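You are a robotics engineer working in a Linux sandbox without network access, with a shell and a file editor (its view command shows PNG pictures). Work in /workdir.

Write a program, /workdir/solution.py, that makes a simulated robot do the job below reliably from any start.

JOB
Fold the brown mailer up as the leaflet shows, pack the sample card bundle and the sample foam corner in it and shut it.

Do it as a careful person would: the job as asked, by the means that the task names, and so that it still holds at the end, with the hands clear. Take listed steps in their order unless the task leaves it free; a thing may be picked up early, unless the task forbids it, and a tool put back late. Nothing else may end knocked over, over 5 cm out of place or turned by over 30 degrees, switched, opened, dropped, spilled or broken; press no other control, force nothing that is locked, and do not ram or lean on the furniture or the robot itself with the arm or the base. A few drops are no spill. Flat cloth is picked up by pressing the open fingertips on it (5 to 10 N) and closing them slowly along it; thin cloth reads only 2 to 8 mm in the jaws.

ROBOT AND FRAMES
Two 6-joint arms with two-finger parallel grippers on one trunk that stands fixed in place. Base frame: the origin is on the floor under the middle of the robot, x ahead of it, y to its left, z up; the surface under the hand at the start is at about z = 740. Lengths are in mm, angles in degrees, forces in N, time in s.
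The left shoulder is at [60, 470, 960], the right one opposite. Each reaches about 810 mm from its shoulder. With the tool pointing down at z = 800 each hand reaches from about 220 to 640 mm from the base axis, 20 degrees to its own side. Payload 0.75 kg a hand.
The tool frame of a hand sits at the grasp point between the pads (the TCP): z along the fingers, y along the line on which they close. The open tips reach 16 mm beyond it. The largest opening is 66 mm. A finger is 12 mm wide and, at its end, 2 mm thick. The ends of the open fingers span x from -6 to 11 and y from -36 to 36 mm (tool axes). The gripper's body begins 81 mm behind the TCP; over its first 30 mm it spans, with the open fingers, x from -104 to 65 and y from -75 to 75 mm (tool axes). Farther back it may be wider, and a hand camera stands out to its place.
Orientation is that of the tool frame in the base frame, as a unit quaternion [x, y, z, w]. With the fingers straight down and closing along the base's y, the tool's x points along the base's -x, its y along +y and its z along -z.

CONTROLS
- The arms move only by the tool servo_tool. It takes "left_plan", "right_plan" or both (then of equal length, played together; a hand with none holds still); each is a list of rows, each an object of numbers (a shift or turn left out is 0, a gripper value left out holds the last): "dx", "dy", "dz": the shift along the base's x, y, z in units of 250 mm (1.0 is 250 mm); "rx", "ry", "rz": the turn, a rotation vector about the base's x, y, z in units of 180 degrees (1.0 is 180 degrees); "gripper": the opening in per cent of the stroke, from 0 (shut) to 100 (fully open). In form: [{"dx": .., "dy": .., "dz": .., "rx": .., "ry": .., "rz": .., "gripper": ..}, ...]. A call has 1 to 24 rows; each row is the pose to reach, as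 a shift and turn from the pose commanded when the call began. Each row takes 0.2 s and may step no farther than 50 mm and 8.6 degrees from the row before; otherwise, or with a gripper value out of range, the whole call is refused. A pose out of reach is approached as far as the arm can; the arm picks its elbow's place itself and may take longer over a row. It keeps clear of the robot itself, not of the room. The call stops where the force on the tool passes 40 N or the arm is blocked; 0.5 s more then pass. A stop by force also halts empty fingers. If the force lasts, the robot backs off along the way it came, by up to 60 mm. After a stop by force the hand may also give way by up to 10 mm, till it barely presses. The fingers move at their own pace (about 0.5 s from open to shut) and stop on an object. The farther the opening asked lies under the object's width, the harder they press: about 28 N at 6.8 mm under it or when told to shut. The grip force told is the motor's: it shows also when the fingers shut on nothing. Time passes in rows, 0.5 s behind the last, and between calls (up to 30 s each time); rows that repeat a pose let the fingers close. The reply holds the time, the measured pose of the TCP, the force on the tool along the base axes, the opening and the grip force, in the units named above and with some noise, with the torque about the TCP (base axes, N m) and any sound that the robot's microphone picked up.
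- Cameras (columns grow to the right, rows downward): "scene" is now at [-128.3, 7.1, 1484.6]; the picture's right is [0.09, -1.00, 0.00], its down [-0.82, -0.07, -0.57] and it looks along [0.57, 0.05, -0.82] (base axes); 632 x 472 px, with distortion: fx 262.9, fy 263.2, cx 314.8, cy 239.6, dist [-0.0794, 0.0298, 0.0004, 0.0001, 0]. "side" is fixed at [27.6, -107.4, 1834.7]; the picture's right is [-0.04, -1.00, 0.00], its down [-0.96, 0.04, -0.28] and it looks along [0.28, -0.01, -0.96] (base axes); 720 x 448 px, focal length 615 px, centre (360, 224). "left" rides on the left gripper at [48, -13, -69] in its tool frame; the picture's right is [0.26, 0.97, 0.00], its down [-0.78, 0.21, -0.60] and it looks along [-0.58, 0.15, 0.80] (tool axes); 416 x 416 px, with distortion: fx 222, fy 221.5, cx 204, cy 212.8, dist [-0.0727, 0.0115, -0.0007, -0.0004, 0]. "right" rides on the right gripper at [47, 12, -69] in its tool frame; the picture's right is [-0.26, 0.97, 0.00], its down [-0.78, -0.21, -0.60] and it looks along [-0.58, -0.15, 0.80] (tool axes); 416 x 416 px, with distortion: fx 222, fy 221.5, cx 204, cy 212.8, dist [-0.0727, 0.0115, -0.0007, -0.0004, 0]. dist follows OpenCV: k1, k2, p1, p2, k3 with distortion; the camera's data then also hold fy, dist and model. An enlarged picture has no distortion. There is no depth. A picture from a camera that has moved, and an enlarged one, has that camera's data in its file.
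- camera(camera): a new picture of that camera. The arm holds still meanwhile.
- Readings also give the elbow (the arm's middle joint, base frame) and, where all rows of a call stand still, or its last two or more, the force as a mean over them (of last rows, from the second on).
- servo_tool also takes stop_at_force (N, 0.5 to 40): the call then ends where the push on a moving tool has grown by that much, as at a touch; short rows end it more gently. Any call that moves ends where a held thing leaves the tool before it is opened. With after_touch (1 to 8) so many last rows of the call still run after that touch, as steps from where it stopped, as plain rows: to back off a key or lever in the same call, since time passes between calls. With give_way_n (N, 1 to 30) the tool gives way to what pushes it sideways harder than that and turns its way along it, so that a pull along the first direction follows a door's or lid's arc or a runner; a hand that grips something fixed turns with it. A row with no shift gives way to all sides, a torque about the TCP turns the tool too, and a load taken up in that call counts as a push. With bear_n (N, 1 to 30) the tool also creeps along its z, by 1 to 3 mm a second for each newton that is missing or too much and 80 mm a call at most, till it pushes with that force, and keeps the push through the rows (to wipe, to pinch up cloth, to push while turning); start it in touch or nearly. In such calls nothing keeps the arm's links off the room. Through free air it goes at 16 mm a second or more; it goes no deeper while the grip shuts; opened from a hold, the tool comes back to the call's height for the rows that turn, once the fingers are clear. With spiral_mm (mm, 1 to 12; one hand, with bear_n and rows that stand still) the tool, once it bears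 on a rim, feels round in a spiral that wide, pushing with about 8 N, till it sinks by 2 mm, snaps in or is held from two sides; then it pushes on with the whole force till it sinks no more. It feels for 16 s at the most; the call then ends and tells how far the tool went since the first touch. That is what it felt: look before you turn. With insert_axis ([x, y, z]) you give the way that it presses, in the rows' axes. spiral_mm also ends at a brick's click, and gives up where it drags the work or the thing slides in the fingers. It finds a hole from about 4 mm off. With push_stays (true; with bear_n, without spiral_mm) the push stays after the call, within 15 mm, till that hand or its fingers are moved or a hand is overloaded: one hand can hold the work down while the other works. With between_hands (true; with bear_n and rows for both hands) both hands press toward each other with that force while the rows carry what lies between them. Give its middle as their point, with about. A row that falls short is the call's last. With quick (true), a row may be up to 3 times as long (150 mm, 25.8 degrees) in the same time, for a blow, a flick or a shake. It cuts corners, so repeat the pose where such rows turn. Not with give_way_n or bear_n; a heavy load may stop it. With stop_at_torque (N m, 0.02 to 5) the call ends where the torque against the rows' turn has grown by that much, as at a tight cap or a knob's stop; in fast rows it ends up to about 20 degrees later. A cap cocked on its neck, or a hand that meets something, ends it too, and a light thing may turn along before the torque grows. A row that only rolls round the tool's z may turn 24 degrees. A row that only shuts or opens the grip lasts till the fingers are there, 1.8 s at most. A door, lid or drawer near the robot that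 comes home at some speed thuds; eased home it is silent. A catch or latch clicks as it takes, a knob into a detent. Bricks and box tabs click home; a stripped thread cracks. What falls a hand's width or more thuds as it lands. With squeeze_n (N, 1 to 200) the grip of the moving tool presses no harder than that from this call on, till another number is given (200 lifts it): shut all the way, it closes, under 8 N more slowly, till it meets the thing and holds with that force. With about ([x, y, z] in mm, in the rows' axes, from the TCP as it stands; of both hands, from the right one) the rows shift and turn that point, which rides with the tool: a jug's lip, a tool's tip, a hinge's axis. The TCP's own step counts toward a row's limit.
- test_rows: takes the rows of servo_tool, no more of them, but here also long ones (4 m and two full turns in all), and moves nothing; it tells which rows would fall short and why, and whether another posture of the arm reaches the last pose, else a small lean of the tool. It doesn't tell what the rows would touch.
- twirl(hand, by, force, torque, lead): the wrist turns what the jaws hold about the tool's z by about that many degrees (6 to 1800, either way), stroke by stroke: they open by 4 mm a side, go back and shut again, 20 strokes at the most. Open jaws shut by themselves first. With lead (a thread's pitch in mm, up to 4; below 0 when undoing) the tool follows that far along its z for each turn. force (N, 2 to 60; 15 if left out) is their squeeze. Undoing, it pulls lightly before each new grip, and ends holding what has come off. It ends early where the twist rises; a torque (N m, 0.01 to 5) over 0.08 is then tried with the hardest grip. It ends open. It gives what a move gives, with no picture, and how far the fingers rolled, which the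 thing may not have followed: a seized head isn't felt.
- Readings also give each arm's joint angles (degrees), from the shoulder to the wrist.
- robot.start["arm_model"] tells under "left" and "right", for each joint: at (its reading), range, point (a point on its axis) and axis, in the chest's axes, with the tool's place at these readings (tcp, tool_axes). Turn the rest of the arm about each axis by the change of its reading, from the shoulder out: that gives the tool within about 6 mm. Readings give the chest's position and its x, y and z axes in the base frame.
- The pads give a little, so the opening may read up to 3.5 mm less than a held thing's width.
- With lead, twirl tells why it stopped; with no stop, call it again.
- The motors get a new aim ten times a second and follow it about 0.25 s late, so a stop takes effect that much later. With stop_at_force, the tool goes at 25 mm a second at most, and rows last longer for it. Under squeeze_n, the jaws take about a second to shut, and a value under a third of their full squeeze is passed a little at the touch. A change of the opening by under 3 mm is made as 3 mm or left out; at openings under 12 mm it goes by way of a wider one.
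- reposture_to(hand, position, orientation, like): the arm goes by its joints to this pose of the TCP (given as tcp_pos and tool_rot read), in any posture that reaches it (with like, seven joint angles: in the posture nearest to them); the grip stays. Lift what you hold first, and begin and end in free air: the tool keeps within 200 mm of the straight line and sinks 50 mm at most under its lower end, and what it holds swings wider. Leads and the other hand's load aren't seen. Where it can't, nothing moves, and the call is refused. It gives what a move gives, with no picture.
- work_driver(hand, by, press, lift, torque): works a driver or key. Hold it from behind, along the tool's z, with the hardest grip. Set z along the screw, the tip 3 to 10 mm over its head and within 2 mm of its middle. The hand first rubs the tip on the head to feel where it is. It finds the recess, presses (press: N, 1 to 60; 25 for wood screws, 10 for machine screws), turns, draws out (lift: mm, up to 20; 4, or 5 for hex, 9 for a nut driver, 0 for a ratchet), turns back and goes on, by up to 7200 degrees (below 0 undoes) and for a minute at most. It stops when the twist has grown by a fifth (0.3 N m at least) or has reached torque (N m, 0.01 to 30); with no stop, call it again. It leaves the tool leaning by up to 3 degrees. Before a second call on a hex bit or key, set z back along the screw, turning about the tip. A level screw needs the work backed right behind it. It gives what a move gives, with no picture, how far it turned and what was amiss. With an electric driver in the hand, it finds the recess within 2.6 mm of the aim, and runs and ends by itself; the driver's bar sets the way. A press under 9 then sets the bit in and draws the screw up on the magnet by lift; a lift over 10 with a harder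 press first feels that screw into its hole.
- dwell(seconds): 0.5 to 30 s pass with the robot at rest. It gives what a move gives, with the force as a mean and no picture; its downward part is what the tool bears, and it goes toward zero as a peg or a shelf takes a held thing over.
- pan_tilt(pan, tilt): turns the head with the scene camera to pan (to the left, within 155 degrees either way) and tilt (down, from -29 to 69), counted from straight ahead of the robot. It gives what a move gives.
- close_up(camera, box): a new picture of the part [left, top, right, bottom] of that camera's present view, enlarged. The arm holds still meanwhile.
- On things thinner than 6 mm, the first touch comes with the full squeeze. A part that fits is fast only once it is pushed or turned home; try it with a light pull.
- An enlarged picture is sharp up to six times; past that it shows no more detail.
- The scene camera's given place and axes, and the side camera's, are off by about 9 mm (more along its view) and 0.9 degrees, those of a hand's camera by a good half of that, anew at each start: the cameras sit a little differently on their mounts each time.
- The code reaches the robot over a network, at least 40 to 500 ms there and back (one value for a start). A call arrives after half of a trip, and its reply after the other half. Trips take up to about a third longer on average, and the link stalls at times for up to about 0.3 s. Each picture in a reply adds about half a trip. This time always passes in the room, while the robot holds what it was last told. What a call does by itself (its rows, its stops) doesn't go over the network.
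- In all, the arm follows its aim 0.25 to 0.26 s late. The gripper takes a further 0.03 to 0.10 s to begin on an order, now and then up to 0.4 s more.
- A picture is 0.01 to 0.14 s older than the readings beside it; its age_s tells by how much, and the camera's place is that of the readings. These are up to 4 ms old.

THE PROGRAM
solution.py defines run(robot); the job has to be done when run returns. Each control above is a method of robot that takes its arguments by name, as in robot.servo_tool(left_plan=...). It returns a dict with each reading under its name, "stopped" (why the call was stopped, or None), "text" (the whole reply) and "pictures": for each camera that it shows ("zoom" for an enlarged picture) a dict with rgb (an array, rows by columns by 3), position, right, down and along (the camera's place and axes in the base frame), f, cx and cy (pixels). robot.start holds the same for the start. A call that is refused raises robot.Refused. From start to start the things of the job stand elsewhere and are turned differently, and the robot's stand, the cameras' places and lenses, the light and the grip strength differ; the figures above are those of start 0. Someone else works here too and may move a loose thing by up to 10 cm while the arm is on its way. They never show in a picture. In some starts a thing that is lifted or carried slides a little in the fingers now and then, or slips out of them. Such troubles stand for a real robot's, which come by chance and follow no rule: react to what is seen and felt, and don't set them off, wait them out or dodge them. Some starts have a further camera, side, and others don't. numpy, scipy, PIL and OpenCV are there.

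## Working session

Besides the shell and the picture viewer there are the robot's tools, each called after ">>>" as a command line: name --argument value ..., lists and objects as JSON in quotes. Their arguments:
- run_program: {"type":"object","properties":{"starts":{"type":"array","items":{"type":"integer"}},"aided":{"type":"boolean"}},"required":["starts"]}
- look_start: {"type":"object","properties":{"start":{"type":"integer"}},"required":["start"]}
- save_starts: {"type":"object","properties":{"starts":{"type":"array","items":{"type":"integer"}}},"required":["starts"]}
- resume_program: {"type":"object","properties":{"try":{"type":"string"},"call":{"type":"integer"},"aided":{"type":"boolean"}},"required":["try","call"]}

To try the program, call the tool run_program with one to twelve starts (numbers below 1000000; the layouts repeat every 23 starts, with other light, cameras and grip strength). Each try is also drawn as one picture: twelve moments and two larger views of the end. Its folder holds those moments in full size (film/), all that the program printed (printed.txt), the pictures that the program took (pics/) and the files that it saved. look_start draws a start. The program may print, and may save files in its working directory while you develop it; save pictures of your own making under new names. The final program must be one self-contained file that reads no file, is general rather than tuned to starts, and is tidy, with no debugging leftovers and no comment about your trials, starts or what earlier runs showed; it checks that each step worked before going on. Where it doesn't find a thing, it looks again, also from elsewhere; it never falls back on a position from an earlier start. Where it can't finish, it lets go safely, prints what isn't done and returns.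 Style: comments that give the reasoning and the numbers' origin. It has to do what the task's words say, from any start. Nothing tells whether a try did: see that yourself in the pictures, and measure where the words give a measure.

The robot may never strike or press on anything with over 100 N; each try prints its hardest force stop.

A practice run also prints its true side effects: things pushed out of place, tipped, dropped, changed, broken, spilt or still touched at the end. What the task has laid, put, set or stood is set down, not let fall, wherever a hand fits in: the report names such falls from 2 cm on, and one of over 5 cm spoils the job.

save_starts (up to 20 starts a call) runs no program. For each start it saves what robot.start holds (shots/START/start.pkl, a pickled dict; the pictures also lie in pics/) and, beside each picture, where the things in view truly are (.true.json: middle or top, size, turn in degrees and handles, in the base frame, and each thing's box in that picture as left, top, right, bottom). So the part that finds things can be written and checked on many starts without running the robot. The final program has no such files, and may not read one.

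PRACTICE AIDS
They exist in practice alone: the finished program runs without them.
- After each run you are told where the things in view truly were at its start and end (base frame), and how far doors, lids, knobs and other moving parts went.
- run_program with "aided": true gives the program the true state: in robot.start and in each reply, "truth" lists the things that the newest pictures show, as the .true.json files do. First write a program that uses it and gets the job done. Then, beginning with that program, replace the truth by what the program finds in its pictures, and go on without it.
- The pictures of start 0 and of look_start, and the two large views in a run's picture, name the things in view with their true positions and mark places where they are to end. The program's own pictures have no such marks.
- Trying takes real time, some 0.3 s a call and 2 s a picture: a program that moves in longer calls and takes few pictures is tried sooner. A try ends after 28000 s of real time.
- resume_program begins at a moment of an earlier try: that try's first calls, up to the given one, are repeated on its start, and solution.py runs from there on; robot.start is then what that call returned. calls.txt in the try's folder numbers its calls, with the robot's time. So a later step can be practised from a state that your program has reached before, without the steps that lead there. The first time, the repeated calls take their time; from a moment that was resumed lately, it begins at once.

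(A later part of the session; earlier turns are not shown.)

```bash
cd /workdir; cat src/j_job.py
```

```text
# ---------------------------------------------------------------- the job
class Job(Packer):
    def work_place(self, x, y, yaw, footholds):
        """The place nearest to x, y at which the fingertips find the table under the given spots of the mailer."""
        def cost(place):
            short = 6 - depth_in(self.room.table, place.world([(*spot, 0) for spot in footholds])).min()
            return 20 * max(short, 0) + 2 * abs(place.x - x) + abs(place.y - y)

        return min((Mailer(x + dx, y + dy, yaw) for dx in range(0, 31, 10) for dy in range(-100, 1, 10)), key=cost)

    @staticmethod
    def swept(stations):
        """Points of the flat blank's outline as it is slid through some places."""
        corners = np.vstack([panel['outline'] for panel in PANELS.values()])
        corners = np.c_[corners, np.zeros(len(corners))]
        return np.vstack([a.toward(b, part).world(corners) for a, b in zip(stations, stations[1:]) for part in np.linspace(0.15, 1, 7)])

    def route(self, goal):
        """Places to slide the blank through so that its lid passes the leaflet."""
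        start = self.mailer
        routes = [[goal]] + [[Mailer(start.x, y, yaw), goal] for y in (goal.y, goal.y + 45) for yaw in (start.yaw, goal.yaw)]
        return max(routes, key=lambda route: min(self.room.off_leaflet(self.swept([start] + route)), 10) - 2 * len(route))

    def clear(self):
        for hand in HANDS:
            if self.arm[hand].push.any():
                self.let_go(hand)
        self.rest(*HANDS)

    def attempt(self, act):
        """Does a step, anew if the mailer was moved meanwhile, and takes the hands away; the caller checks the result.

        One stop may be the joints' friction; at the second the step is broken off.
        """
        for _ in range(4):
            trouble, self.patience = None, 1
            try:
                act()
            except (Moved, Blocked) as reason:
                trouble = reason
            self.patience = np.inf
            if trouble:
                self.say('TROUBLE', trouble)
                self.retreat()
            self.clear()
            if not isinstance(trouble, Moved):
                return
            self.look()
        raise trouble

    def crease(self, name, least, expected, place, act, tries=3):
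        """Works a crease, with the mailer in its place, until it is seen to stay folded by at least so much."""
        while self.mailer.folds[name] < least:
            if tries == 0:
                raise Failed(f'the {name} panel does not stay folded')
            tries -= 1
            self.attempt(lambda: (self.place(place), act()))
            self.look(expected, [name])

    def loosen(self, name, least, most, hand, place, crease, outward, camera, span):
        """Lifts a flat panel toward most degrees, again and again, until it stays off the table by least."""
        def act():
            self.first_lift(hand, self.grip_at(crease, outward, camera), span, min(54, most - max(self.mailer.folds[name], 0)))

        self.crease(name, least, {name: least + 5}, place, act, 6)

    def make_space(self):
        self.for_back = self.work_place(338, 112, -65, [(60, -120), (-150, 178)])
        self.for_front = self.work_place(395, 10, -90, [(-232, -26), (232, -26), (-125, -95), (125, -95)])
        self.for_box = self.work_place(345, self.for_front.y, -90, [(-235, 0), (235, 0)])
        self.for_ears = Mailer(self.for_box.x - 7, self.for_box.y, -94)
        route = self.route(self.for_back)
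        lying = self.swept([self.mailer] + route)
        later = self.swept([self.for_back, self.for_front, self.for_box])
        for name in PACKING:
            self.put_aside(name, np.vstack([lying, later[later[:, 0] < 540]]))
        self.look()
        for place in self.route(self.for_back)[:-1]:
            self.place(place, 25)

    def raise_back_wall(self):
        def act():
            self.hold('right', (75, -41), aim([-0.75, 0, -1], [0, -1, 0]), 20)
            if self.mailer.folds['back'] < 16:
                self.hook_lid()
            self.fold_back()

        # The front wall's first lift needs the room that the lid will take.
        self.loosen('front', 22, 68, 'left', self.for_back, (60, -HALF_Y), (0, -1), [-1, 0, 0], 63)
        self.loosen('left wing', 10, 45, 'left', self.for_back, (-82, 178), (-1, 0), [0, 1, 0], 56)
        self.crease('back', 44, {'back': 58}, self.for_back, act)

    def raise_front_wall(self):
        def act():
            self.hold('right', (76, 20), aim([-0.75, 0.05, -1], [1, 0, 0]), 19)
            if self.mailer.folds['front'] > 42 or self.raise_front('left'):
                self.overfold_front('left')

        # So do the first lifts of the inner walls need the room that the ears will take.
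        for hand, s in SIDE.items():
            self.loosen(f'{hand} inner', 14, 60, hand, self.for_front, (s * 163.1, -26), (s, 0), [0, -1, 0], 63)
        self.crease('front', 72, {'front': 84, 'left front ear': -30, 'right front ear': -30}, self.for_front, act)

    def fold_ears(self):
        beside_left = ((-75, 30), aim([0.75, 0, -1], [-0.87, -0.5, 0]))
        for hand, wall, place, fold, holder in (
                ('left', 'front', self.for_front, self.fold_front_ear, ((66, 5), aim([-0.7, 0, -1], [1, 0, 0]))),
                ('right', 'front', self.for_front, self.fold_front_ear, beside_left),
                ('right', 'back', self.for_ears, self.fold_back_ear, beside_left),
                ('left', 'back', self.for_ears, self.fold_back_ear, ((20, 0), aim([-0.2, 0, -1], [-1, 0, 0])))):
            ear = f'{hand} {wall} ear'
            self.crease(ear, 68, {ear: 86}, place, lambda: (self.hold(OTHER[hand], *holder, 20), fold(hand)))

    def build_right(self):
        self.clamp_ear('left')
        self.roll_side('right')
        self.shift('left', 0 * UP, 30)
        self.shift('left', [0, -25, 110])

    def build_left(self):
        self.hold('right', (46, 2), aim([-0.22, 0.28, -1], [0, 1, 0]), 24)
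        if self.mailer.folds['left outer'] < 20:
            self.raise_side('left')
        self.roll_side('left')
        self.shift('right', [4, 0, 14], step=6, free=False)
        self.shift('right', [25, -15, 75])
        self.shift('right', [60, -40, 20])

    def build_side(self, hand, roll):
        outer, top, inner = (f'{hand} {part}' for part in ('outer', 'top', 'inner'))
        upright = dict.fromkeys((outer, top, inner, 'front', 'back', f'{hand} front ear', f'{hand} back ear'), 90)

        def act():
            # Under a wall that has sprung back there is no room for a finger to slide the mailer by.
            self.place(self.for_front, 12 if self.mailer.folds[top] < 20 else 40)
            roll()
            self.seat_side(hand)
            self.shift(hand, 0 * UP, OPEN)
            self.shift(hand, [0, -20, 90])

        for _ in range(3):
            # A wall that is not locked springs back, its top strip creased or not, and so does the back wall.
            back = min(self.mailer.folds['back'] + 8, 90)
            sprung = [{outer: 50, top: 39, inner: 71, 'back': back}, {outer: 50, top: 2, inner: 64, 'back': back}]
            self.attempt(act)
            if self.look_among([upright, {}] + sprung, [f'{hand} wing']) is upright:
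                # The tabs have caught; a push on the middle of the wall takes them right home.
                self.attempt(lambda: self.hold_wall(hand, -10, 24))
                return self.look(upright)
            self.look({}, [outer, 'back'])
        raise Failed(f'the {hand} wall is not locked')

    def build_right_side(self):
        def act():
            self.hold('left', (-12, 0), aim([0.22, 0, -1], [1, -0.2, 0]), 22)
            self.raise_side('right')

        self.crease('right outer', 20, {'right outer': 34}, self.for_front, act)
        self.look({}, ['back'])
        self.build_side('right', self.build_right)

    def pack_both(self):
        self.place(self.for_box)
        self.make_room(self.pack('card bundle'))
        self.lift_off('left')
        self.pack('foam corner')
        self.lift_off('right')
        self.look()

    def crease_lid(self):
        def right_wing():
            self.hold_wall('left', -20, 20)
            self.pinch_wing('right')
            self.release_wing('right')

        def left_wing_and_flap():
            self.hold_wall('right', -20, 20)
            self.pinch_wing('left')
            self.touch('left', Way(*self.arm['left'].pose(), 0, -7 * UP))
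            self.let_go('right')
            self.fold_flap('right')
            self.rest('right')
            self.release_wing('left')

        self.crease('right wing', 80, {'right wing': 93}, self.for_box, right_wing)
        self.crease('flap', 48, {'left wing': 95, 'flap': 64}, self.for_box, left_wing_and_flap)

    def is_shut(self):
        """Shut, the top is one evenly lit plane, and nothing brown stands out beyond the box's outline."""
        view = self.look({'lid': 90, 'flap': 90})
        top = np.stack(np.broadcast_arrays(np.arange(-70, 71, 2), np.arange(-46, 47, 4)[:, None], 66), -1)
        rows = np.percentile(sample(view.bright, view.project(self.mailer.world(top))), 80, axis=1)      # passes over the print
        _, pixels, across, outline = seen_edges(view, self.mailer)
        around = sample(view.brown, (pixels + 9 * view.scale(self.mailer) * across)[outline, None])
        self.say('shut?', rows.min() / rows.max(), (around > 0.08).mean())
        return rows.min() > 0.85 * rows.max() and (around > 0.08).mean() < 0.06

    def shut(self):
        for _ in range(3):
            self.attempt(lambda: (self.place(self.for_box), self.hold_edge('left', -10, 18), self.shut_lid('right')))
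            if self.is_shut():
                return
            self.look({'lid': 45, 'flap': 70}, ['lid', 'flap'])
            self.mailer.folds['lid'] = min(self.mailer.folds['lid'], 50)
        raise Failed('the lid is not shut')

    def steps(self):
        return [('cal', 'finding the mailer', self.prepare),
                ('space', 'making room', self.make_space),
                ('back', 'raising the back wall', self.raise_back_wall),
                ('front', 'raising the front wall', self.raise_front_wall),
                ('ears', 'folding the ears in', self.fold_ears),
                ('right', 'locking the right wall', self.build_right_side),
                ('left', 'locking the left wall', lambda: self.build_side('left', self.build_left)),
                ('packed', 'packing the card bundle and the foam corner', self.pack_both),
                ('wings', 'folding the wings and the flap in', self.crease_lid),
                ('shut', 'shutting the lid', self.shut)]

    def back_off(self):
        """Lets go by undoing the last moves, which also puts back what a hand carries, and takes the hands away."""
        self.patience = np.inf
        with contextlib.suppress(Failed, self.robot.Refused):
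            self.retreat()
            for hand in HANDS:
                self.reposture(hand, REST[hand], DOWN)


def run(robot):
    job = Job(robot)
    steps = job.steps()
    for number, (_, _, step) in enumerate(steps):
        try:
            step()
        except (Failed, robot.Refused) as reason:
            job.back_off()
            print(f'Stopped: {reason}. Not done:', ', '.join(title for _, title, _ in steps[number:]) + '.')
            return
    print('The mailer is folded, packed and shut.')
```

```bash
cd /workdir; cat src/d_arm.py src/g_hands.py
```

```text
# ---------------------------------------------------------------- the arms
JOINTS = [0, 1, 3, 4, 5, 6]          # the third of the seven readings is a fixed joint
OPEN = 66.0
TIP = np.array([2.5, 0.0, 16.0])     # middle between the finger ends, in the tool frame
# The soft joints: degrees of give for each N m, and the usual size of three causes of lag with how much they vary:
# a constant, a sag for each N m of gravity, and friction (which at the shoulder grows with the load).
GIVE = np.radians([0.75, 0.26, 0.27, 0.7, 0.55, 0.7])
USUAL_LAG = np.radians([[0, 0, 0.25], [0.35, 0.09, 0.6], [0, 0.19, 0.55], [0, 0.4, 0.23], [0, 0.3, 0.25], [0, 0, 0.38]])
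LAG_SPREAD = np.radians([0.3, 0.05, 0.12])
LAG_NOISE = np.radians(0.25)


class Way:
    """A pose of the TCP to pass through, the opening (None keeps it) and the force to exert there."""

    def __init__(self, p, R, opening=None, push=(0, 0, 0)):
        self.p, self.R, self.opening, self.push = np.asarray(p, float), R, opening, np.asarray(push, float)


class Arm:
    """One arm's kinematics, the errors of its readings, and how its soft joints lag behind their command."""

    def __init__(self, hand, start):
        model, chest = start['arm_model'][hand], np.array(start['chest position']) - TABLE
        self.hand = hand
        self.rest = np.radians(np.array(model['at'])[JOINTS])
        self.limits = np.radians(np.array(model['range'])[JOINTS])
        self.points = np.array(model['point'])[JOINTS] + chest
        self.axes = np.array([unit(a) for a in np.array(model['axis'])[JOINTS]])
        self.tcp = np.array(model['tcp']) + chest
        self.tool = Rotation.from_matrix(np.array(model['tool_axes']).T).as_matrix()
        self.errors = np.zeros(18)       # joint zeros; shift and turn of the arm's foot; the same of its camera
        self.lag_terms, self.lag_doubt = USUAL_LAG.copy(), np.array([np.diag(LAG_SPREAD ** 2)] * 6)
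        self.read(start)
        self.wanted, self.command, self.heading = self.q, self.q, np.zeros(6)
        self.opening, self.push, self.synced = OPEN, np.zeros(3), False
        self.trim = np.zeros(3)          # a local correction of the aim
        self.trail = []                  # the commands and openings since the hand was last in free air

    def read(self, reply):
        self.q = np.radians(np.array(reply[self.hand + '_joint angles'])[JOINTS])
        self.force = np.array(reply[self.hand + '_force'])
        self.width = reply[self.hand + '_gripper_width']

    def chain(self, q):
        """TCP, tool axes, joint places and joint axes as the robot itself reckons them."""
        R, t, points, axes = np.eye(3), np.zeros(3), [], []
        for point, axis, angle in zip(self.points, self.axes, q - self.rest):
            points.append(R @ point + t)
            axes.append(R @ axis)
            Q = spin(axis * angle)
            R, t = R @ Q, t + R @ (point - Q @ point)
        return R @ self.tcp + t, R @ self.tool, np.array(points), np.array(axes)

    def pose(self, q=None, errors=None):
        """The true TCP and tool axes at these joint readings."""
        errors = self.errors if errors is None else errors
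        p, R = self.chain((self.q if q is None else q) + errors[:6])[:2]
        Q = spin(errors[9:12])
        return self.points[1] + errors[6:9] + Q @ (p - self.points[1]), Q @ R

    def solve(self, p, R, q, limited=True):
        """Joint readings near q for a true pose, or None where it is out of reach."""
        for _ in range(40):
            p1, R1 = self.pose(q)
            miss = np.r_[p - p1, 200 * turn_between(R1, R)]      # 200 mm: from the wrist to the TCP
            if np.abs(miss).max() < 0.05:
                return q if not limited or ((q > self.limits[:, 0]) & (q < self.limits[:, 1])).all() else None
            tcp, _, points, axes = self.chain(q + self.errors[:6])
            J = np.r_[np.cross(axes, tcp - points).T, 200 * axes.T]
            step = np.linalg.solve(J.T @ J + 4 * np.eye(6), J.T @ miss)
            q = q + step * min(1, 0.4 / np.abs(step).max())
        return None

    def posture(self, p, R, bend=1):
        """The posture for a pose: elbow up, and the wrist bent downward (1) or upward (-1)."""
        away = p - self.points[0]
        waist = np.arctan2(away[1], away[0]) * np.sign(self.axes[0, 2])
        q = self.solve(p, R, np.r_[waist, np.radians([10, 100, 0, 70, 0])], limited=False)
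        if q is None:
            return None
        if wrap(q[4], 2 * np.pi) * bend < 0:
            q = q * [1, 1, 1, 1, -1, 1] + [0, 0, 0, np.pi, 0, np.pi]
        return self.solve(p, R, wrap(q, 2 * np.pi))

    def load(self, q):
        """Gravity's torque on the joints, from rough link masses (kg); only its change with posture matters."""
        p, R, points, axes = self.chain(q)
        masses = ((0.8, 1, 0.3 * points[1] + 0.7 * points[2]), (0.55, 2, 0.4 * points[2] + 0.6 * points[3]),
                  (0.4, 3, 0.4 * points[3] + 0.6 * points[4]), (0.85, 5, p - 110 * R[:, 2]))
        torque = np.zeros(6)
        for mass, last, centre in masses:
            torque[:last + 1] += mass * (axes * np.cross(centre - points, [0, 0, -0.00981])).sum(1)[:last + 1]
        return torque

    def lag_causes(self, q, heading):
        load = self.load(q)
        return np.c_[np.ones(6), load, -heading * np.array([1, 0.08 + 0.142 * abs(load[1]), 1, 1, 1, 1])]

    def lag(self, q, heading):
        """Reading minus command in free air, for joints that last moved in the given senses."""
        return (self.lag_terms * self.lag_causes(q, heading)).sum(1)

    def learn(self, joints):
        """Refines the lag terms of these joints with the lag now read (a Kalman update)."""
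        causes, surprise = self.lag_causes(self.q, self.heading), self.q - self.command - self.lag(self.q, self.heading)
        for k in np.flatnonzero(joints):
            gain = self.lag_doubt[k] @ causes[k] / (causes[k] @ self.lag_doubt[k] @ causes[k] + LAG_NOISE ** 2)
            self.lag_terms[k] += gain * np.clip(surprise[k], -3 * LAG_NOISE, 3 * LAG_NOISE)
            self.lag_doubt[k] -= np.outer(gain, causes[k] @ self.lag_doubt[k])

    def lead(self, q, push):
        """How far the joints must be commanded beyond q for the fingertips to exert a force."""
        p, R, points, axes = self.chain(q)
        return GIVE * (np.cross(axes, p + R @ TIP - points) @ push) / 1000


def between(pose0, pose1, step, turn, least=1):
    """Evenly spaced poses after pose0 up to pose1, at most step mm and turn degrees apart."""
    (p0, R0), (p1, R1) = pose0, pose1
    v = turn_between(R0, R1)
    n = int(max(1, least, np.ceil(np.linalg.norm(p1 - p0) / step), np.ceil(np.degrees(np.linalg.norm(v)) / turn)))
    return [(p0 + (p1 - p0) * i / n, spin(v * i / n) @ R0) for i in range(1, n + 1)]


class Arms:
    """Moves both arms along true poses; each joint is commanded ahead by its sag and friction."""

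    def __init__(self, robot):
        self.robot = robot
        self.arm = {hand: Arm(hand, robot.start) for hand in HANDS}
        self.reply, self.clicks, self.stopped = robot.start, 0, ''
        self.patience = np.inf           # how many more stops the present step may meet
        self.order = list(HANDS)         # the hand that moved last comes first

    def take(self, reply):
        self.reply = reply
        self.clicks += str(reply.get('heard', '')).count('click')
        for arm in self.arm.values():
            arm.read(reply)
        return reply

    def reposture(self, hand, p, R, bend=1):
        """Goes to a pose by the robot's own joint move; after this the command is known in absolute terms."""
        arm = self.arm[hand]
        q = arm.posture(p, R, bend)
        if q is None:
            raise Blocked(f'the {hand} arm does not reach {np.round(p + TABLE)}')
        command = q - arm.lag(q, 0)
        p, R = arm.chain(command)[:2]
        self.take(self.robot.reposture_to(hand=hand, position=(p + TABLE).tolist(), orientation=Rotation.from_matrix(R).as_quat().tolist(),
                                          like=np.insert(np.degrees(command), 2, 0).tolist()))
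        arm.command, arm.wanted, arm.push, arm.trim, arm.synced, arm.trail = command, q, np.zeros(3), np.zeros(3), True, []

    def rows(self, commands):
        """Rows for the first commands, as many as one call takes, and how many commands are done after each."""
        plans, done = {hand: [] for hand in commands}, []
        begin = last = {hand: self.arm[hand].chain(self.arm[hand].command)[:2] for hand in commands}
        for i in range(max(map(len, commands.values()))):
            now = {hand: path[min(i, len(path) - 1)] for hand, path in commands.items()}
            poses = {hand: self.arm[hand].chain(q)[:2] for hand, (q, _) in now.items()}
            steps = {hand: between(last[hand], poses[hand], 49, 8.5) for hand in commands}
            count = max(map(len, steps.values()))
            if len(done) + count > 24:
                break
            for hand, (p0, R0) in begin.items():
                for p, R in steps[hand] + steps[hand][-1:] * (count - len(steps[hand])):
                    values = np.r_[(p - p0) / 250, turn_between(R0, R) / np.pi]
                    plans[hand].append(dict(zip(('dx', 'dy', 'dz', 'rx', 'ry', 'rz'), values.tolist())))
                    if now[hand][1] is not None:
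                        plans[hand][-1]['gripper'] = float(100 * now[hand][1] / OPEN)
            done += [i] * (count - 1) + [i + 1]
            last = poses
        return {hand + '_plan': plan for hand, plan in plans.items()}, done

    def play(self, commands, carrying=False, **options):
        """Sends lists of (joint command, opening); returns False if the robot was stopped on the way."""
        moving = list(commands)
        while True:
            plans, done = self.rows(commands)
            reply = self.take(self.robot.servo_tool(**plans, **options))
            stopped, short = reply['stopped'], re.search(r'(left|right) hand out of reach.*', reply['text'])
            row = re.search(r'row (\d+)', stopped or (short[0] if short else ''))
            count = max(1, done[min(int(row[1]), len(done)) - 1] if row else done[-1])
            for hand, path in commands.items():
                arm = self.arm[hand]
                for arm.command, opening in path[:count]:
                    arm.opening = arm.opening if opening is None else opening
                    arm.trail.append((arm.command, arm.opening))
            if short and not stopped:
                # The robot ends a call at a row that it cannot reach, and its command is then a little off ours.
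                self.say('SHORT', short[0][50:])
                for hand in moving:
                    arm = self.arm[hand]
                    arm.wanted, arm.synced = arm.q, arm.synced and hand != short[1]
                self.stopped = short[0]
                return False
            if not stopped and count >= max(map(len, commands.values())):
                return True
            commands = {hand: path[count:] or path[-1:] for hand, path in commands.items()}
            if not stopped:
                continue
            # A stop resets the commands of both arms, so a hand that holds still has to take up its push again.
            still = {hand: [(arm.command, None)] * 2 for hand, arm in self.arm.items() if hand not in moving}
            for arm in self.arm.values():
                arm.command, arm.synced = arm.q - arm.lag(arm.q, 0), False
            commands |= still
            # A panel that slides along the fingers is also reported as a lost load; that is no reason to stop.
            if carrying or 'left the tool' not in stopped:
                for hand in moving:
                    self.arm[hand].wanted, self.arm[hand].push = self.arm[hand].q, np.zeros(3)
                if still:
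                    self.play(still)
                self.stopped = stopped
                return False

    def move(self, ways, step=40, turn=7, free=True, steady=False, **options):
        """Moves hands through lists of Ways, in rows of step mm and turn degrees; free says that nothing is touched."""
        commands, ends = {}, {}
        for hand, way in ways.items():
            arm, commands[hand] = self.arm[hand], []
            q, heading, push, run = arm.wanted, arm.heading, arm.push, np.zeros(6)
            last, goal = arm.pose(q), q + arm.lead(q, push)
            for point in way:
                p, next_push = point.p + arm.trim, point.push
                # A push grows by 4 N a row at most, so that the lagging arm lands softly.
                poses = between(last, (p, point.R), step, turn, np.ceil(np.abs(next_push - push).max() / 4))
                for pose, force in zip(poses, np.linspace(push, next_push, len(poses) + 1)[1:]):
                    q = arm.solve(*pose, q)
                    if q is None:
                        raise Blocked(f'the {hand} arm does not reach {np.round(pose[0] + TABLE)}')
                    change = q + arm.lead(q, force) - goal
                    goal = goal + change
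                    heading = heading if steady else np.clip(heading + change / np.radians(0.08), -1, 1)
                    run = np.where(run * change >= 0, run, 0) + change
                    commands[hand].append((goal - arm.lag(q, heading), point.opening))
                last, push = (p, point.R), next_push
            ends[hand] = q, heading, push, run
        self.order.sort(key=lambda hand: hand not in ways)
        if not self.play(commands, **options):
            self.patience -= 1
            if self.patience < 0:
                raise Blocked(f'the {self.order[0]} hand is blocked')
            return False
        for hand, (q, heading, push, run) in ends.items():
            arm = self.arm[hand]
            arm.wanted, arm.heading, arm.push = q, heading, push
            if free and arm.synced and not push.any():
                # Only a joint that has run clear of its sticking range tells anything about its lag.
                arm.learn(np.abs(run) > np.radians(0.7))
        return True

    def retreat(self):
        """Takes the hands back into free air the way they came, first the one that moved last."""
        for hand in self.order:
            arm = self.arm[hand]
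            if len(arm.trail) > 1:
                here = np.argmin([np.linalg.norm(arm.pose(q + arm.lag(q, 0))[0] - arm.pose()[0]) for q, _ in arm.trail])
                self.play({hand: arm.trail[here::-1]}, squeeze_n=200)
                arm.wanted, arm.push, arm.trail = arm.q, np.zeros(3), []


# ---------------------------------------------------------------- simple moves
UP = np.array([0.0, 0.0, 1.0])


def finger(R, toward, opening):
    """The end of the finger that lies toward a direction, in the tool frame."""
    return TIP + [0, np.sign(R[:, 1] @ toward) * opening / 2, 0]


class Hands(Cell):
    """Moves that the steps of the job are made of; places are in the mailer's frame."""

    def way(self, point, R, opening=None, tip=TIP, push=(0, 0, 0)):
        R = self.mailer.axes @ R
        return Way(self.mailer.world(point) - R @ tip, R, opening, self.mailer.axes @ push)

    def where(self, hand, tip=TIP):
        p, R = self.arm[hand].pose()
        return self.mailer.local(p + R @ tip)

    def comfort(self, hand, ways, mailers=None):
        """The worst margin along some poses: to the room and the mailer in mm, and to the joints' limits and singular bends."""
        arm, worst = self.arm[hand], 30
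        edges = [edge_points(m, self.overview.position)[0][::3] for m in mailers or [self.mailer]]
        q = arm.posture(ways[0].p, ways[0].R)
        for way, near in zip(ways, itertools.cycle(edges)):
            q = None if q is None else arm.solve(way.p, way.R, q)
            if q is None:
                return -np.inf
            angles = np.degrees(q)
            worst = min(worst, self.room.clearance(way) - 8, off_hand(way, near) - 14,
                        abs(angles[4]) - 8, angles[2] - 35, 152 - angles[2], 170 - np.abs(angles[[3, 5]]).max())
        return worst

    def go(self, hand, *ways, **options):
        return self.move({hand: ways}, **options)

    def touch(self, hand, *ways, step=6, turn=4, **options):
        """A slow move in contact."""
        return self.move({hand: ways}, step=step, turn=turn, free=False, **options)

    def wait(self, seconds):
        self.take(self.robot.dwell(seconds=seconds))

    def swing(self, **goals):
        """Takes hands through free air by their joints, never lower than the lower end of the way."""
        ways = {}
        for hand, goal in goals.items():
            arm = self.arm[hand]
            arm.trim = np.zeros(3)
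            q = arm.posture(goal.p, goal.R)
            if q is None:
                raise Blocked(f'the {hand} arm does not reach {np.round(goal.p + TABLE)}')
            count = 1 + int(np.abs(q - arm.wanted).max() / np.radians(4.5))
            poses = [arm.pose(between_q) for between_q in np.linspace(arm.wanted, q, count + 1)]
            floor = min(poses[0][0][2], goal.p[2])
            ways[hand] = [Way([*p[:2], max(p[2], floor)], R, goal.opening) for p, R in poses[1:]]
        self.move(ways, step=48, turn=8.4)
        for hand, goal in goals.items():
            del self.arm[hand].trail[:-1]
            if not self.arm[hand].synced:
                self.reposture(hand, goal.p, goal.R)

    def shift(self, hand, by, opening=None, **options):
        """Ends any push and moves straight from where the hand is."""
        arm = self.arm[hand]
        p, R = arm.pose()
        arm.wanted, arm.trim = arm.q, np.zeros(3)
        return self.go(hand, Way(p + self.mailer.axes @ by, R, opening), **options)

    def rest(self, *hands):
        for hand in hands:
            if self.arm[hand].q[4] < 0:              # an upturned wrist has to pass through its singular place
                self.reposture(hand, REST[hand], DOWN)
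        self.swing(**{hand: Way(REST[hand], DOWN) for hand in hands})
        for hand in hands:
            if np.linalg.norm(self.arm[hand].pose()[0] - REST[hand]) > 8:
                self.reposture(hand, REST[hand], DOWN)

    def settle(self, hand, way, within=0.8):
        """Goes to a pose in free air and trims the aim until the fingertips stand over it."""
        arm = self.arm[hand]
        for attempt in range(4):
            self.go(hand, way, free=attempt == 0)
            p, R = arm.pose()
            miss = (way.p + way.R @ TIP - p - R @ TIP) * [1, 1, 0]
            if np.abs(miss).max() < within:
                break
            arm.trim = arm.trim + miss

    def follow(self, hand, *ways, step=9, give=20):
        """A slow move against a light load: what the soft arm lags behind is added to its aim, up to give mm."""
        arm = self.arm[hand]
        for way in ways:
            for _ in range(3):
                self.touch(hand, way, step=step, turn=6)
                p, R = arm.pose()
                miss = way.p + way.R @ TIP - p - R @ TIP
                arm.trim = arm.trim + 0.7 * miss
                arm.trim *= give / max(give, np.linalg.norm(arm.trim))
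                if np.linalg.norm(miss) < 3.5:
                    break

    def press(self, hand, way):
        """Comes down on a surface and bears on it."""
        return self.touch(hand, *[Way(way.p, way.R, way.opening)] * 2, way, step=4)

    def hold(self, hand, point, R, force=20):
        """Pins the mailer to the table with the shut fingertips."""
        point, back = np.array([*point, 6.0][:3]), -R[:, 2]
        self.swing(**{hand: self.way(point + 50 * back + 75 * UP, R, 0)})
        self.go(hand, self.way(point + 12 * UP, R))
        self.press(hand, self.way(point, R, push=-force * UP))
        self.confirm()

    def confirm(self):
        """Someone may have moved the mailer while a hand was on its way; once it is pinned, nobody can."""
        before = self.mailer
        self.mailer = search_mailer(self.close_up(before.world([[x, y, 0] for x in (-260, 260) for y in (-130, 300)])),
                                    before, range(-24, 25, 4), 120)
        self.say('confirm', self.mailer.off(before)) if self.mailer.off(before) > 9 else 0
        if self.mailer.off(before) > 18:
            raise Moved('the mailer keeps being moved')
        self.mailer = before

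    def let_go(self, hand):
        self.shift(hand, 12 * UP, step=6, free=False)
        back = -self.mailer.axes.T @ self.arm[hand].pose()[1][:, 2]
        self.shift(hand, 50 * back + 65 * UP)
```

```bash
cd /workdir; cat src/i_pack.py src/f_cell.py
```

```text
# ---------------------------------------------------------------- packing
class Grip:
    """A way to take a thing and lay it in the box: the spot gripped, in the thing's own frame, and where it goes."""

    def __init__(self, spot, place, turn):
        self.spot, self.place, self.turn = np.array([*spot, 0.0]), place, turn

    def axes(self, lean):
        """In the box the fingers close along X, and the hand leans forward to keep its camera off the lid."""
        return yawed(-self.turn) @ aim([0, lean, -1], [0, 1, 0])


LEAN = 0.28
# For each thing: the hand, the width gripped, the squeeze in N (foam dents easily) and the two grips that fit the box.
PACKING = {'card bundle': ('left', 52, 14, [Grip((0, 0), (-24, 0), 0), Grip((0, 0), (-24, 0), 180)]),
           'foam corner': ('right', 24, 7, [Grip((-23, 10), (39, -8), 0), Grip((10, -23), (39, 6), -90)])}
SURE = 0.66                          # a picture of the thing matches better than this; anything else matches worse
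LIKELY = 0.55                        # enough close by, where the fingers hide a part and nothing else is in question


class Packer(Folder):
    def find(self, name):
        """Looks over the whole table, then closely at the best match; the arms stand aside for a second look."""
        for aside in (0, 1):
            view = self.close_up(np.array([[x, y, 0] for x in (220, 700) for y in (-520, 520)]))
            thing = find_thing(view, name, np.array([450, 0, 0]), (230, 540))
            view = self.close_up(thing.middle + [[-90, -90, 0], [90, 90, 0], [-90, 90, 0], [90, -90, 0]])
            thing = find_thing(view, name, thing.middle, (21, 21))
            if thing.match > SURE:
                return thing
            self.swing(**{hand: Way(REST[hand] + [-40, -130 * SIDE[hand], 60], DOWN) for hand in HANDS})
        self.rest(*HANDS)
        return None

    def grip_way(self, thing, grip, lean, lift, opening=None, push=(0, 0, 0)):
        R = yawed(thing.yaw) @ grip.axes(lean)
        return Way(thing.world(grip.spot) + (4 + lift) * UP - R @ TIP, R, opening, push)

    def haul(self, thing, goal, grip, lean, lift):
        """The easiest level way from one place of a thing to another, turning either way round: margin and poses."""
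        hand, turn, options = PACKING[thing.name][0], wrap(goal.yaw - thing.yaw), []
        for turn in (turn, turn - 360 * np.sign(turn)):
            for delay in (1, 2.5):
                count = int(max(abs(turn) / 8, np.linalg.norm(goal.middle - thing.middle) / 30, 2))
                ways = [self.grip_way(Thing(thing.name, *(thing.middle + part * (goal.middle - thing.middle))[:2],
                                            thing.yaw + turn * part ** delay), grip, lean, lift) for part in np.linspace(0, 1, count + 1)]
                options.append((self.comfort(hand, [self.grip_way(thing, grip, lean, 0)] + ways) - abs(turn) / 60 - delay / 2, ways))
        return max(options, key=lambda option: option[0])

    def holds(self, name):
        hand, width = PACKING[name][:2]
        return 0.4 * width < self.arm[hand].width < width + 5

    def pick(self, thing, grip, lean):
        """Takes a thing off the table after a last look from the hand; False if it has gone or is not in the jaws."""
        hand, width, squeeze, _ = PACKING[thing.name]
        opening = min(OPEN, width + 22)
        above = Grip((0, 0), grip.place, grip.turn)      # from over its middle, no finger hides the thing
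        self.swing(**{hand: self.grip_way(thing, above, lean, 130, OPEN)})
        self.go(hand, self.grip_way(thing, above, lean, 60))
        seen = find_thing(self.hand_view(hand), thing.name, thing.middle, (30, 30), looks=hues)
        turn = wrap(seen.yaw - thing.yaw, 180 if thing.name == 'card bundle' else 360)
        self.say('pick', thing.name, seen.middle - thing.middle, turn, seen.match)
        if seen.match < LIKELY or np.linalg.norm(seen.middle - thing.middle) > 20 or abs(turn) > 15:
            return False
        thing.middle, thing.yaw = seen.middle, thing.yaw + turn
        self.go(hand, self.grip_way(thing, grip, lean, 40))
        self.settle(hand, self.grip_way(thing, grip, lean, 22, opening), 1.2)
        self.touch(hand, self.grip_way(thing, grip, lean, 0))
        self.touch(hand, self.grip_way(thing, grip, lean, 0, 0), squeeze_n=squeeze)
        self.say('gripped', self.arm[hand].width, self.where(hand))
        return self.holds(thing.name)

    def carry(self, name, ways, step=25):
        """Takes a thing along; False if it has left the jaws or has met something. A little sliding does no harm."""
        hand = PACKING[name][0]
        for _ in range(3):
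            arrived = self.go(hand, *ways, step=step, free=False, carrying=True)
            if arrived or not self.holds(name) or 'left the tool' not in self.stopped:
                return arrived and self.holds(name)
            ways = ways[np.argmin([np.linalg.norm(way.p - self.arm[hand].pose()[0]) for way in ways]):]
        return False

    def set_down(self, thing, grip, lean, opening):
        """Lowers what the hand holds onto the table or the box's floor and opens; False if it did not get there."""
        hand = PACKING[thing.name][0]
        self.carry(thing.name, [self.grip_way(thing, grip, lean, 2, push=-2 * UP)], 9)
        self.say('down', self.arm[hand].width, self.where(hand))
        if self.where(hand)[2] > 14:
            return False
        self.shift(hand, 0 * UP, opening, free=False)
        self.shift(hand, 25 * UP, free=False, step=9, squeeze_n=200)
        return True

    def lift_off(self, hand):
        """Straight up from whatever the hand did, sideways out from before the lid, and to rest."""
        if self.where(hand)[2] < 100:
            self.shift(hand, 0 * UP, OPEN, free=False, squeeze_n=200)
            self.shift(hand, (115 - self.where(hand)[2]) * UP, free=False, step=20)
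        if abs(self.where(hand)[0]) < 200:
            self.shift(hand, [0, min(-50 - self.where(hand)[1], 0), 10])
            self.shift(hand, [SIDE[hand] * 240 - self.where(hand)[0], 0, 0])
        self.rest(hand)

    def park(self, thing, spots):
        """Lays a thing down on the handiest of some free spots, turned so that it is easy to take again."""
        hand, _, _, grips = PACKING[thing.name]
        options = []
        for lean in (LEAN, 0.6, -0.3):
            for grip in grips:
                for spot in spots:
                    # The hand's camera points forward and outward, 60 degrees from where it points in the box.
                    goal = Thing(thing.name, *spot, grip.turn - 90 - 60 * SIDE[hand])
                    margin, ways = self.haul(thing, goal, grip, lean, 14)
                    options.append((min(margin, 10) - 2 * (lean != LEAN), ways, goal, grip, lean))
        margin, ways, goal, grip, lean = max(options, key=lambda option: option[0])
        self.say('park', thing.name, margin, goal.middle, lean)
        if margin < -12:
            raise Failed(f'the {thing.name} is out of reach')
        if self.pick(thing, grip, lean):
            if self.carry(thing.name, self.haul(thing, goal, grip, lean, 14)[1]):
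                self.set_down(goal, grip, lean, OPEN)
        self.lift_off(hand)

    def in_box(self, name, place, turn):
        return Thing(name, *self.mailer.world([*place, 0])[:2], self.mailer.yaw + turn)

    def ways_into_box(self, thing, grip):
        """Low over the table to the side of the box, so that a slip is no fall, and only then up and over the wall."""
        hand = PACKING[thing.name][0]
        goal = self.in_box(thing.name, grip.place, grip.turn)
        beside = self.in_box(thing.name, (SIDE[hand] * 285, -8), grip.turn)
        margin, ways = self.haul(thing, beside, grip, LEAN, 14)
        near = self.in_box(thing.name, (SIDE[hand] * 160, -8), grip.turn)
        # A lid wing that is folded in stands over the side wall, so the way leads round in front of it.
        detour = [(SIDE[hand] * X, -50) for X in (128, 45) if self.mailer.folds[f'{hand} wing'] > 15]
        high = [near] + [self.in_box(thing.name, place, grip.turn) for place in detour] + [goal]
        return margin, ways, [self.grip_way(near, grip, LEAN, 14)] + [self.grip_way(t, grip, LEAN, 78) for t in high], goal

    def load(self, thing):
        """One attempt to lay a thing in the box; True if it was let go there."""
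        hand, width, _, grips = PACKING[thing.name]
        margin, grip = max(((self.ways_into_box(thing, grip)[0], grip) for grip in grips), key=lambda option: option[0])
        self.say('load', thing.name, margin)
        if margin < -5:
            self.park(thing, self.free_spots(thing, self.mailer.world([[x, y, 0] for x in (-230, 0, 230) for y in (-60, 60)])))
            return False
        if self.pick(thing, grip, LEAN) and self.carry(thing.name, self.ways_into_box(thing, grip)[1]):
            self.look()
            _, low, high, goal = self.ways_into_box(thing, grip)
            if self.carry(thing.name, low[-1:] + high):
                self.note('over')
                if self.set_down(goal, grip, LEAN, width + 8):
                    self.shift(hand, 75 * UP, step=20)
                    return True
            if self.holds(thing.name):
                # Something is in the way: back to the table, so that nothing falls.
                self.shift(hand, max(90 - self.where(hand)[2], 0) * UP, free=False)
                self.carry(thing.name, high[-2::-1] + low[-1:])
        self.lift_off(hand)
        return False

    def inspect(self, hand, name):
        """Looks into the box with a hand's camera."""
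        R = aim([0, LEAN, -1], [0, 1, 0])
        if abs(self.where(hand)[0]) > 100:
            self.swing(**{hand: self.way([SIDE[hand] * 230, -50, 115], R, OPEN)})
            self.go(hand, self.way([SIDE[hand] * 20, -50, 115], R))
        self.go(hand, self.way([SIDE[hand] * 20, -12, 105], R, OPEN))
        return find_thing(self.hand_view(hand), name, self.mailer.world([0, 0, 0]), (66, 66), top=THICK + BOARD, ground=CARD, looks=hues)

    def make_room(self, bundle):
        """Pushes the bundle to the left; the open fingers could not put it that near the wall."""
        X, Y, _ = self.mailer.local(bundle.middle)

        def at(x, z):
            return self.way([x, np.clip(Y, -8, 3), z], aim([0, LEAN, -1], [0, 1, 0]), 0)

        self.go('left', at(X + 42, 100), at(X + 42, 30))
        self.touch('left', at(X + 42, 9), at(-16, 9))
        self.note('pushed')
        self.touch('left', at(-8, 12))
        self.go('left', at(-8, 110))

    def is_inside(self, thing):
        return thing.match > LIKELY and (np.abs(self.mailer.local(thing.corners())[:, :2]) < [92, 62]).all()

    def free_spots(self, thing, keep_off):
        """The nearest few spots on the thing's side of the table that are clear of some points and of the leaflet."""
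        s = -SIDE[PACKING[thing.name][0]]
        spots = np.array([(x, s * y, 0) for x in range(290, 600, 40) for y in range(200, 520, 40)], float)
        room = np.array([min(np.linalg.norm((keep_off - spot)[:, :2], axis=1).min() - 105, self.room.off_leaflet(spot) - 120,
                             depth_in(self.room.table, spot)[0] - 65, 0) for spot in spots])
        cost = np.linalg.norm(spots - thing.middle, axis=1) + np.linalg.norm(spots - [380, s * 400, 0], axis=1) - 10 * room
        return spots[np.argsort(cost)[:4], :2]

    def put_aside(self, name, keep_off):
        """Moves a thing if it lies within 40 mm of where the mailer will be; on a crowded table less must do."""
        for gap in (40, 8, 8, 8, 8, 8):
            thing = self.find(name)
            if thing is None:
                raise Failed(f'the {name} was not found')
            if np.linalg.norm((keep_off[:, None] - thing.corners())[..., :2], axis=2).min() > gap:
                return
            self.park(thing, self.free_spots(thing, keep_off))
        raise Failed(f'the {name} could not be put out of the way')

    def pack(self, name):
        """Gets a thing into the box and returns it as seen there."""
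        hand = PACKING[name][0]
        for _ in range(7):
            self.look()
            thing = self.find(name)
            if thing and not self.is_inside(thing):
                if not self.load(thing):
                    continue
            thing = self.inspect(hand, name)
            self.say('inspected', self.mailer.local(thing.middle), wrap(thing.yaw - self.mailer.yaw), thing.match)
            if self.is_inside(thing):
                return thing
            self.lift_off(hand)
        raise Failed(f'the {name} is not in the box')
# ---------------------------------------------------------------- the work cell
DOWN = aim([0, 0, -1], [-1, 0, 0])
REST = {'left': np.array([300.0, 400, 210]), 'right': np.array([300.0, -400, 210])}
# Hand poses for calibrating: lean of the fingers forward and inward, turn about the vertical, distance of the camera.
# None leans straight away from the shoulder, where the wrist would be singular.
SURVEY = ((0.0, 0.0, -20, 290), (0.5, -0.2, -50, 230), (0.3, -0.3, -100, 250), (0.0, 0.0, -90, 210), (-0.25, 0.3, -70, 280),
          (-0.3, 0.6, 10, 270), (-0.4, 0.6, 60, 230), (0.1, 0.2, 100, 260), (0.0, 0.2, 40, 220), (0.2, 0.1, -10, 240))


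class Cell(Arms):
    """The arms together with the cameras and what is known of the mailer."""

    def __init__(self, robot):
        super().__init__(robot)
        self.overview = View(robot.start['pictures']['scene'])
        self.scene_error, self.gains = np.zeros(6), (1, 1, 1)
        self.mailer = None

    def picture(self, camera, gains=(1, 1, 1)):
        return View(self.robot.camera(camera=camera)['pictures'][camera], gains)

    def scene(self):
        return self.picture('scene', self.gains).moved(self.scene_error)

    def hand_view(self, hand):
        """A picture of a hand's camera, with the camera where the calibration puts it."""
        (p, R), mount = self.arm[hand].pose(), self.arm[hand].mount
        return self.picture(hand).at(p + R @ mount.position, R @ mount.axes)

    def close_up(self, points):
        """An enlarged scene picture that holds the given points."""
        pixels = self.overview.moved(self.scene_error).project(points)
        size = self.overview.size
        half = np.minimum(size / 2, size * max(((np.ptp(pixels, axis=0) / 2 + 8) / size).max(), 1 / 12))
        middle = np.clip((pixels.min(0) + pixels.max(0)) / 2, half, size - half)
        box = [int(v) for v in (*(middle - half), *(middle + half))]
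        return View(self.robot.close_up(camera='scene', box=box)['pictures']['zoom'], self.gains).moved(self.scene_error)

    def mailer_view(self, mailer):
        return self.close_up(edge_points(mailer, self.overview.position)[0])

    def fit_mailer(self, view, guess, folds=None, slack=10.0):
        """Fits the place, and the creases in folds (name: expected error in degrees), to a view."""
        folds = folds or {}

        def changed(x):
            return Mailer(guess.x + x[0], guess.y + x[1], guess.yaw + x[2],
                          guess.folds | {name: guess.folds[name] + d for name, d in zip(folds, x[3:])})

        scale = view.data['f'] / np.linalg.norm(view.position - guess.world([0, 0, 0]))     # pixels per mm
        reaches = [max(4, round(slack * scale * k)) for k in (2, 2, 1.2, 0.7)] + [4, 4]
        x, _, count, share = fit_outline(lambda x: (view, changed(x)), [slack, slack, slack / 3, *folds.values()], reaches)
        return changed(x), count, share

    def find_blank(self):
        guess = search_mailer(self.scene(), Mailer(350, 0, 0), range(0, 360, 4), 260)
        view = self.mailer_view(guess)
        blank = self.fit_mailer(view, guess)[0]
        _, _, count, share = self.fit_camera(view, blank)
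        return (blank, view) if count > 120 and share > 0.6 else (None, None)

    @staticmethod
    def fit_camera(view, blank):
        return fit_outline(lambda x: (view.moved(x), blank), [12] * 3 + [0.02] * 3, (30, 30, 20, 12, 8, 5, 4))

    def survey_poses(self, hand, blank):
        """Hand poses from which the hand's camera looks at the blank."""
        s = -SIDE[hand]
        for forward, inward, yaw, distance in SURVEY:
            R = aim([forward, -s * inward, -1], yawed(s * yaw) @ [-1, 0, 0])
            target = np.array([min(blank.x + 40, 390), blank.y + s * 50, 0])
            p = target - R @ (distance * unit([-0.58, 0.15 * s, 0.8]) + [48, -13 * s, -69])
            # Stay above the deck's edge, short of the leaflet and within easy reach.
            yield np.array([np.clip(p[0], 250, 370), s * np.clip(s * p[1], -20, 400), max(p[2], 115)]), R

    def survey(self, hand, blank):
        """Pictures of the blank from many postures; each gives the true pose of the camera relative to the blank."""
        arm, fixes, corners = self.arm[hand], [], []
        for p, R in self.survey_poses(hand, blank):
            if arm.solve(p, R, arm.wanted) is None:
                continue
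            self.move({hand: [Way(p, R, OPEN)]}, step=48, turn=8)
            view = self.picture(hand)
            p, R = arm.pose()
            mount = view.at((view.position - p) @ R, R.T @ view.axes)
            corners.append([find_finger_corner(view, mount.project(finger_corner(side, arm.width)), side) for side in (-1, 1)])
            x, information, count, share = fit_outline(lambda x: (view.moved(x), blank), [20] * 3 + [0.06] * 3,
                                                       (35, 35, 30, 20, 12, 8, 5, 4))
            if count > 60 and share > 0.6:
                # Play in the joints adds about 0.5 mm and 0.1 degrees to the fit's own uncertainty.
                doubt = np.linalg.inv(information) + np.diag([0.5] * 3 + [0.002] * 3) ** 2
                fixes.append((arm.q, view.moved(x), np.linalg.cholesky(np.linalg.inv(doubt)).T))
        self.move({hand: [Way(REST[hand], DOWN, OPEN)]}, step=48, turn=8)
        return fixes, mount, np.median(corners, 0), arm.width

    def calibrate(self):
        """Finds the errors of both arms and of the scene camera, with the flat blank as the gauge."""
        blank, view = self.find_blank()
        if blank is None:
            return False
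        for arm in self.arm.values():
            arm.errors = np.zeros(18)
        surveys = {hand: self.survey(hand, blank) for hand in HANDS}
        again = self.find_blank()[0]
        if (again is None or np.hypot(again.x - blank.x, again.y - blank.y) > 2 or abs(wrap(again.yaw - blank.yaw)) > 1
                or min(len(s[0]) for s in surveys.values()) < 5):
            return False
        # Expected sizes: joint zeros, the arm's foot, the camera's mount; then the blank's place and the table's height.
        sizes = np.r_[np.radians([1, 1, 1, 2.5, 2.5, 2.5]), [4] * 3, np.radians([0.3] * 3), [4] * 3, np.radians([0.35] * 3)]
        sizes = np.r_[sizes, sizes, 20, 20, 10, 0.03]

        def misses(x):
            out, pivot, Q = [x / sizes], blank.world([0, 0, 0]), spin([0, 0, x[39]])
            for hand, errors in zip(HANDS, (x[:18], x[18:36])):
                fixes, mount, corners, width = surveys[hand]
                mount = mount.moved(errors[12:])
                out.append((mount.project([finger_corner(side, width) for side in (-1, 1)]) - corners).ravel() / 0.8)
                for q, seen, weight in fixes:
                    p, R = self.arm[hand].pose(q, errors)
                    position = pivot + x[36:39] + Q @ (seen.position - pivot)
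                    out.append(weight @ np.r_[p + R @ mount.position - position, turn_between(Q @ seen.axes, R @ mount.axes)])
            return np.concatenate(out)

        x = least_squares(misses, np.zeros(40), x_scale=sizes, loss='soft_l1', f_scale=2).x
        for hand, errors in zip(HANDS, (x[:18], x[18:36])):
            errors[8] -= x[38]
            self.arm[hand].errors, self.arm[hand].mount = errors, surveys[hand][1].moved(errors[12:])
        self.mailer = Mailer(blank.x + x[36], blank.y + x[37], blank.yaw + np.degrees(x[39]))
        change = self.fit_camera(view, self.mailer)[0]
        self.scene_error = np.r_[self.scene_error[:3] + change[:3],
                                 turn_between(np.eye(3), spin(change[3:]) @ spin(self.scene_error[3:]))]
        return True

    def prepare(self):
        for hand in HANDS:
            self.reposture(hand, REST[hand], DOWN)
        self.gains = white_balance(self.scene())
        if not any(self.calibrate() for _ in range(3)):
            raise Failed('the flat mailer was not found')
        self.room = Room(self.scene(), self.mailer)

    def look(self, expected=None, measure=()):
        """Finds the mailer again, its creases being about as expected, and measures the creases named."""
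        guess, before = self.mailer.but(expected), self.mailer.folds
        for _ in range(3):
            view = self.close_up(np.vstack([edge_points(m, self.overview.position)[0] for m in (self.mailer, guess)]))
            found = search_mailer(view, guess, range(-44, 45, 4), 130)
            if np.hypot(found.x - guess.x, found.y - guess.y) < 20 and abs(wrap(found.yaw - guess.yaw)) < 10:
                break
            guess = self.mailer = search_mailer(self.scene(), guess, range(-60, 61, 4), 170)
        tensor = contrast(view, view.scale(found))
        loose = {name: 5 for name in ('back', 'lid', 'flap') if guess.folds['back'] > 5}
        mailer = self.fit_mailer(view, found, loose, 6)[0]
        for name in measure:
            # What hangs on the panel is either as expected or, if the step failed, as it was.
            unchanged = mailer.but({other: before[other] for other in carried(name)})
            bases = [mailer] + [unchanged] * any(unchanged.folds[other] != mailer.folds[other] for other in carried(name)[1:])
            mailer = max((base.but({name: float(angle)}) for base in bases for angle in range(-50 if 'ear' in name else -4, 131, 4)),
                         key=lambda m: edge_support(view, tensor, m, name))
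        self.mailer = self.fit_mailer(view, mailer, loose | dict.fromkeys(measure, 3), 4)[0]
        return view

    def look_among(self, outcomes, measure):
        """Tries each outcome that a step may have had, keeps the one that fits the pictures best and returns it."""
        before, results = self.mailer, []
        for expected in outcomes:
            self.mailer = before
            view = self.look(expected, measure)
            results.append((self.room.misfit(view, self.mailer), self.mailer, expected))
        self.say('misfits', *[result[0] for result in results])
        _, self.mailer, expected = min(results, key=lambda result: result[0])
        return expected
```

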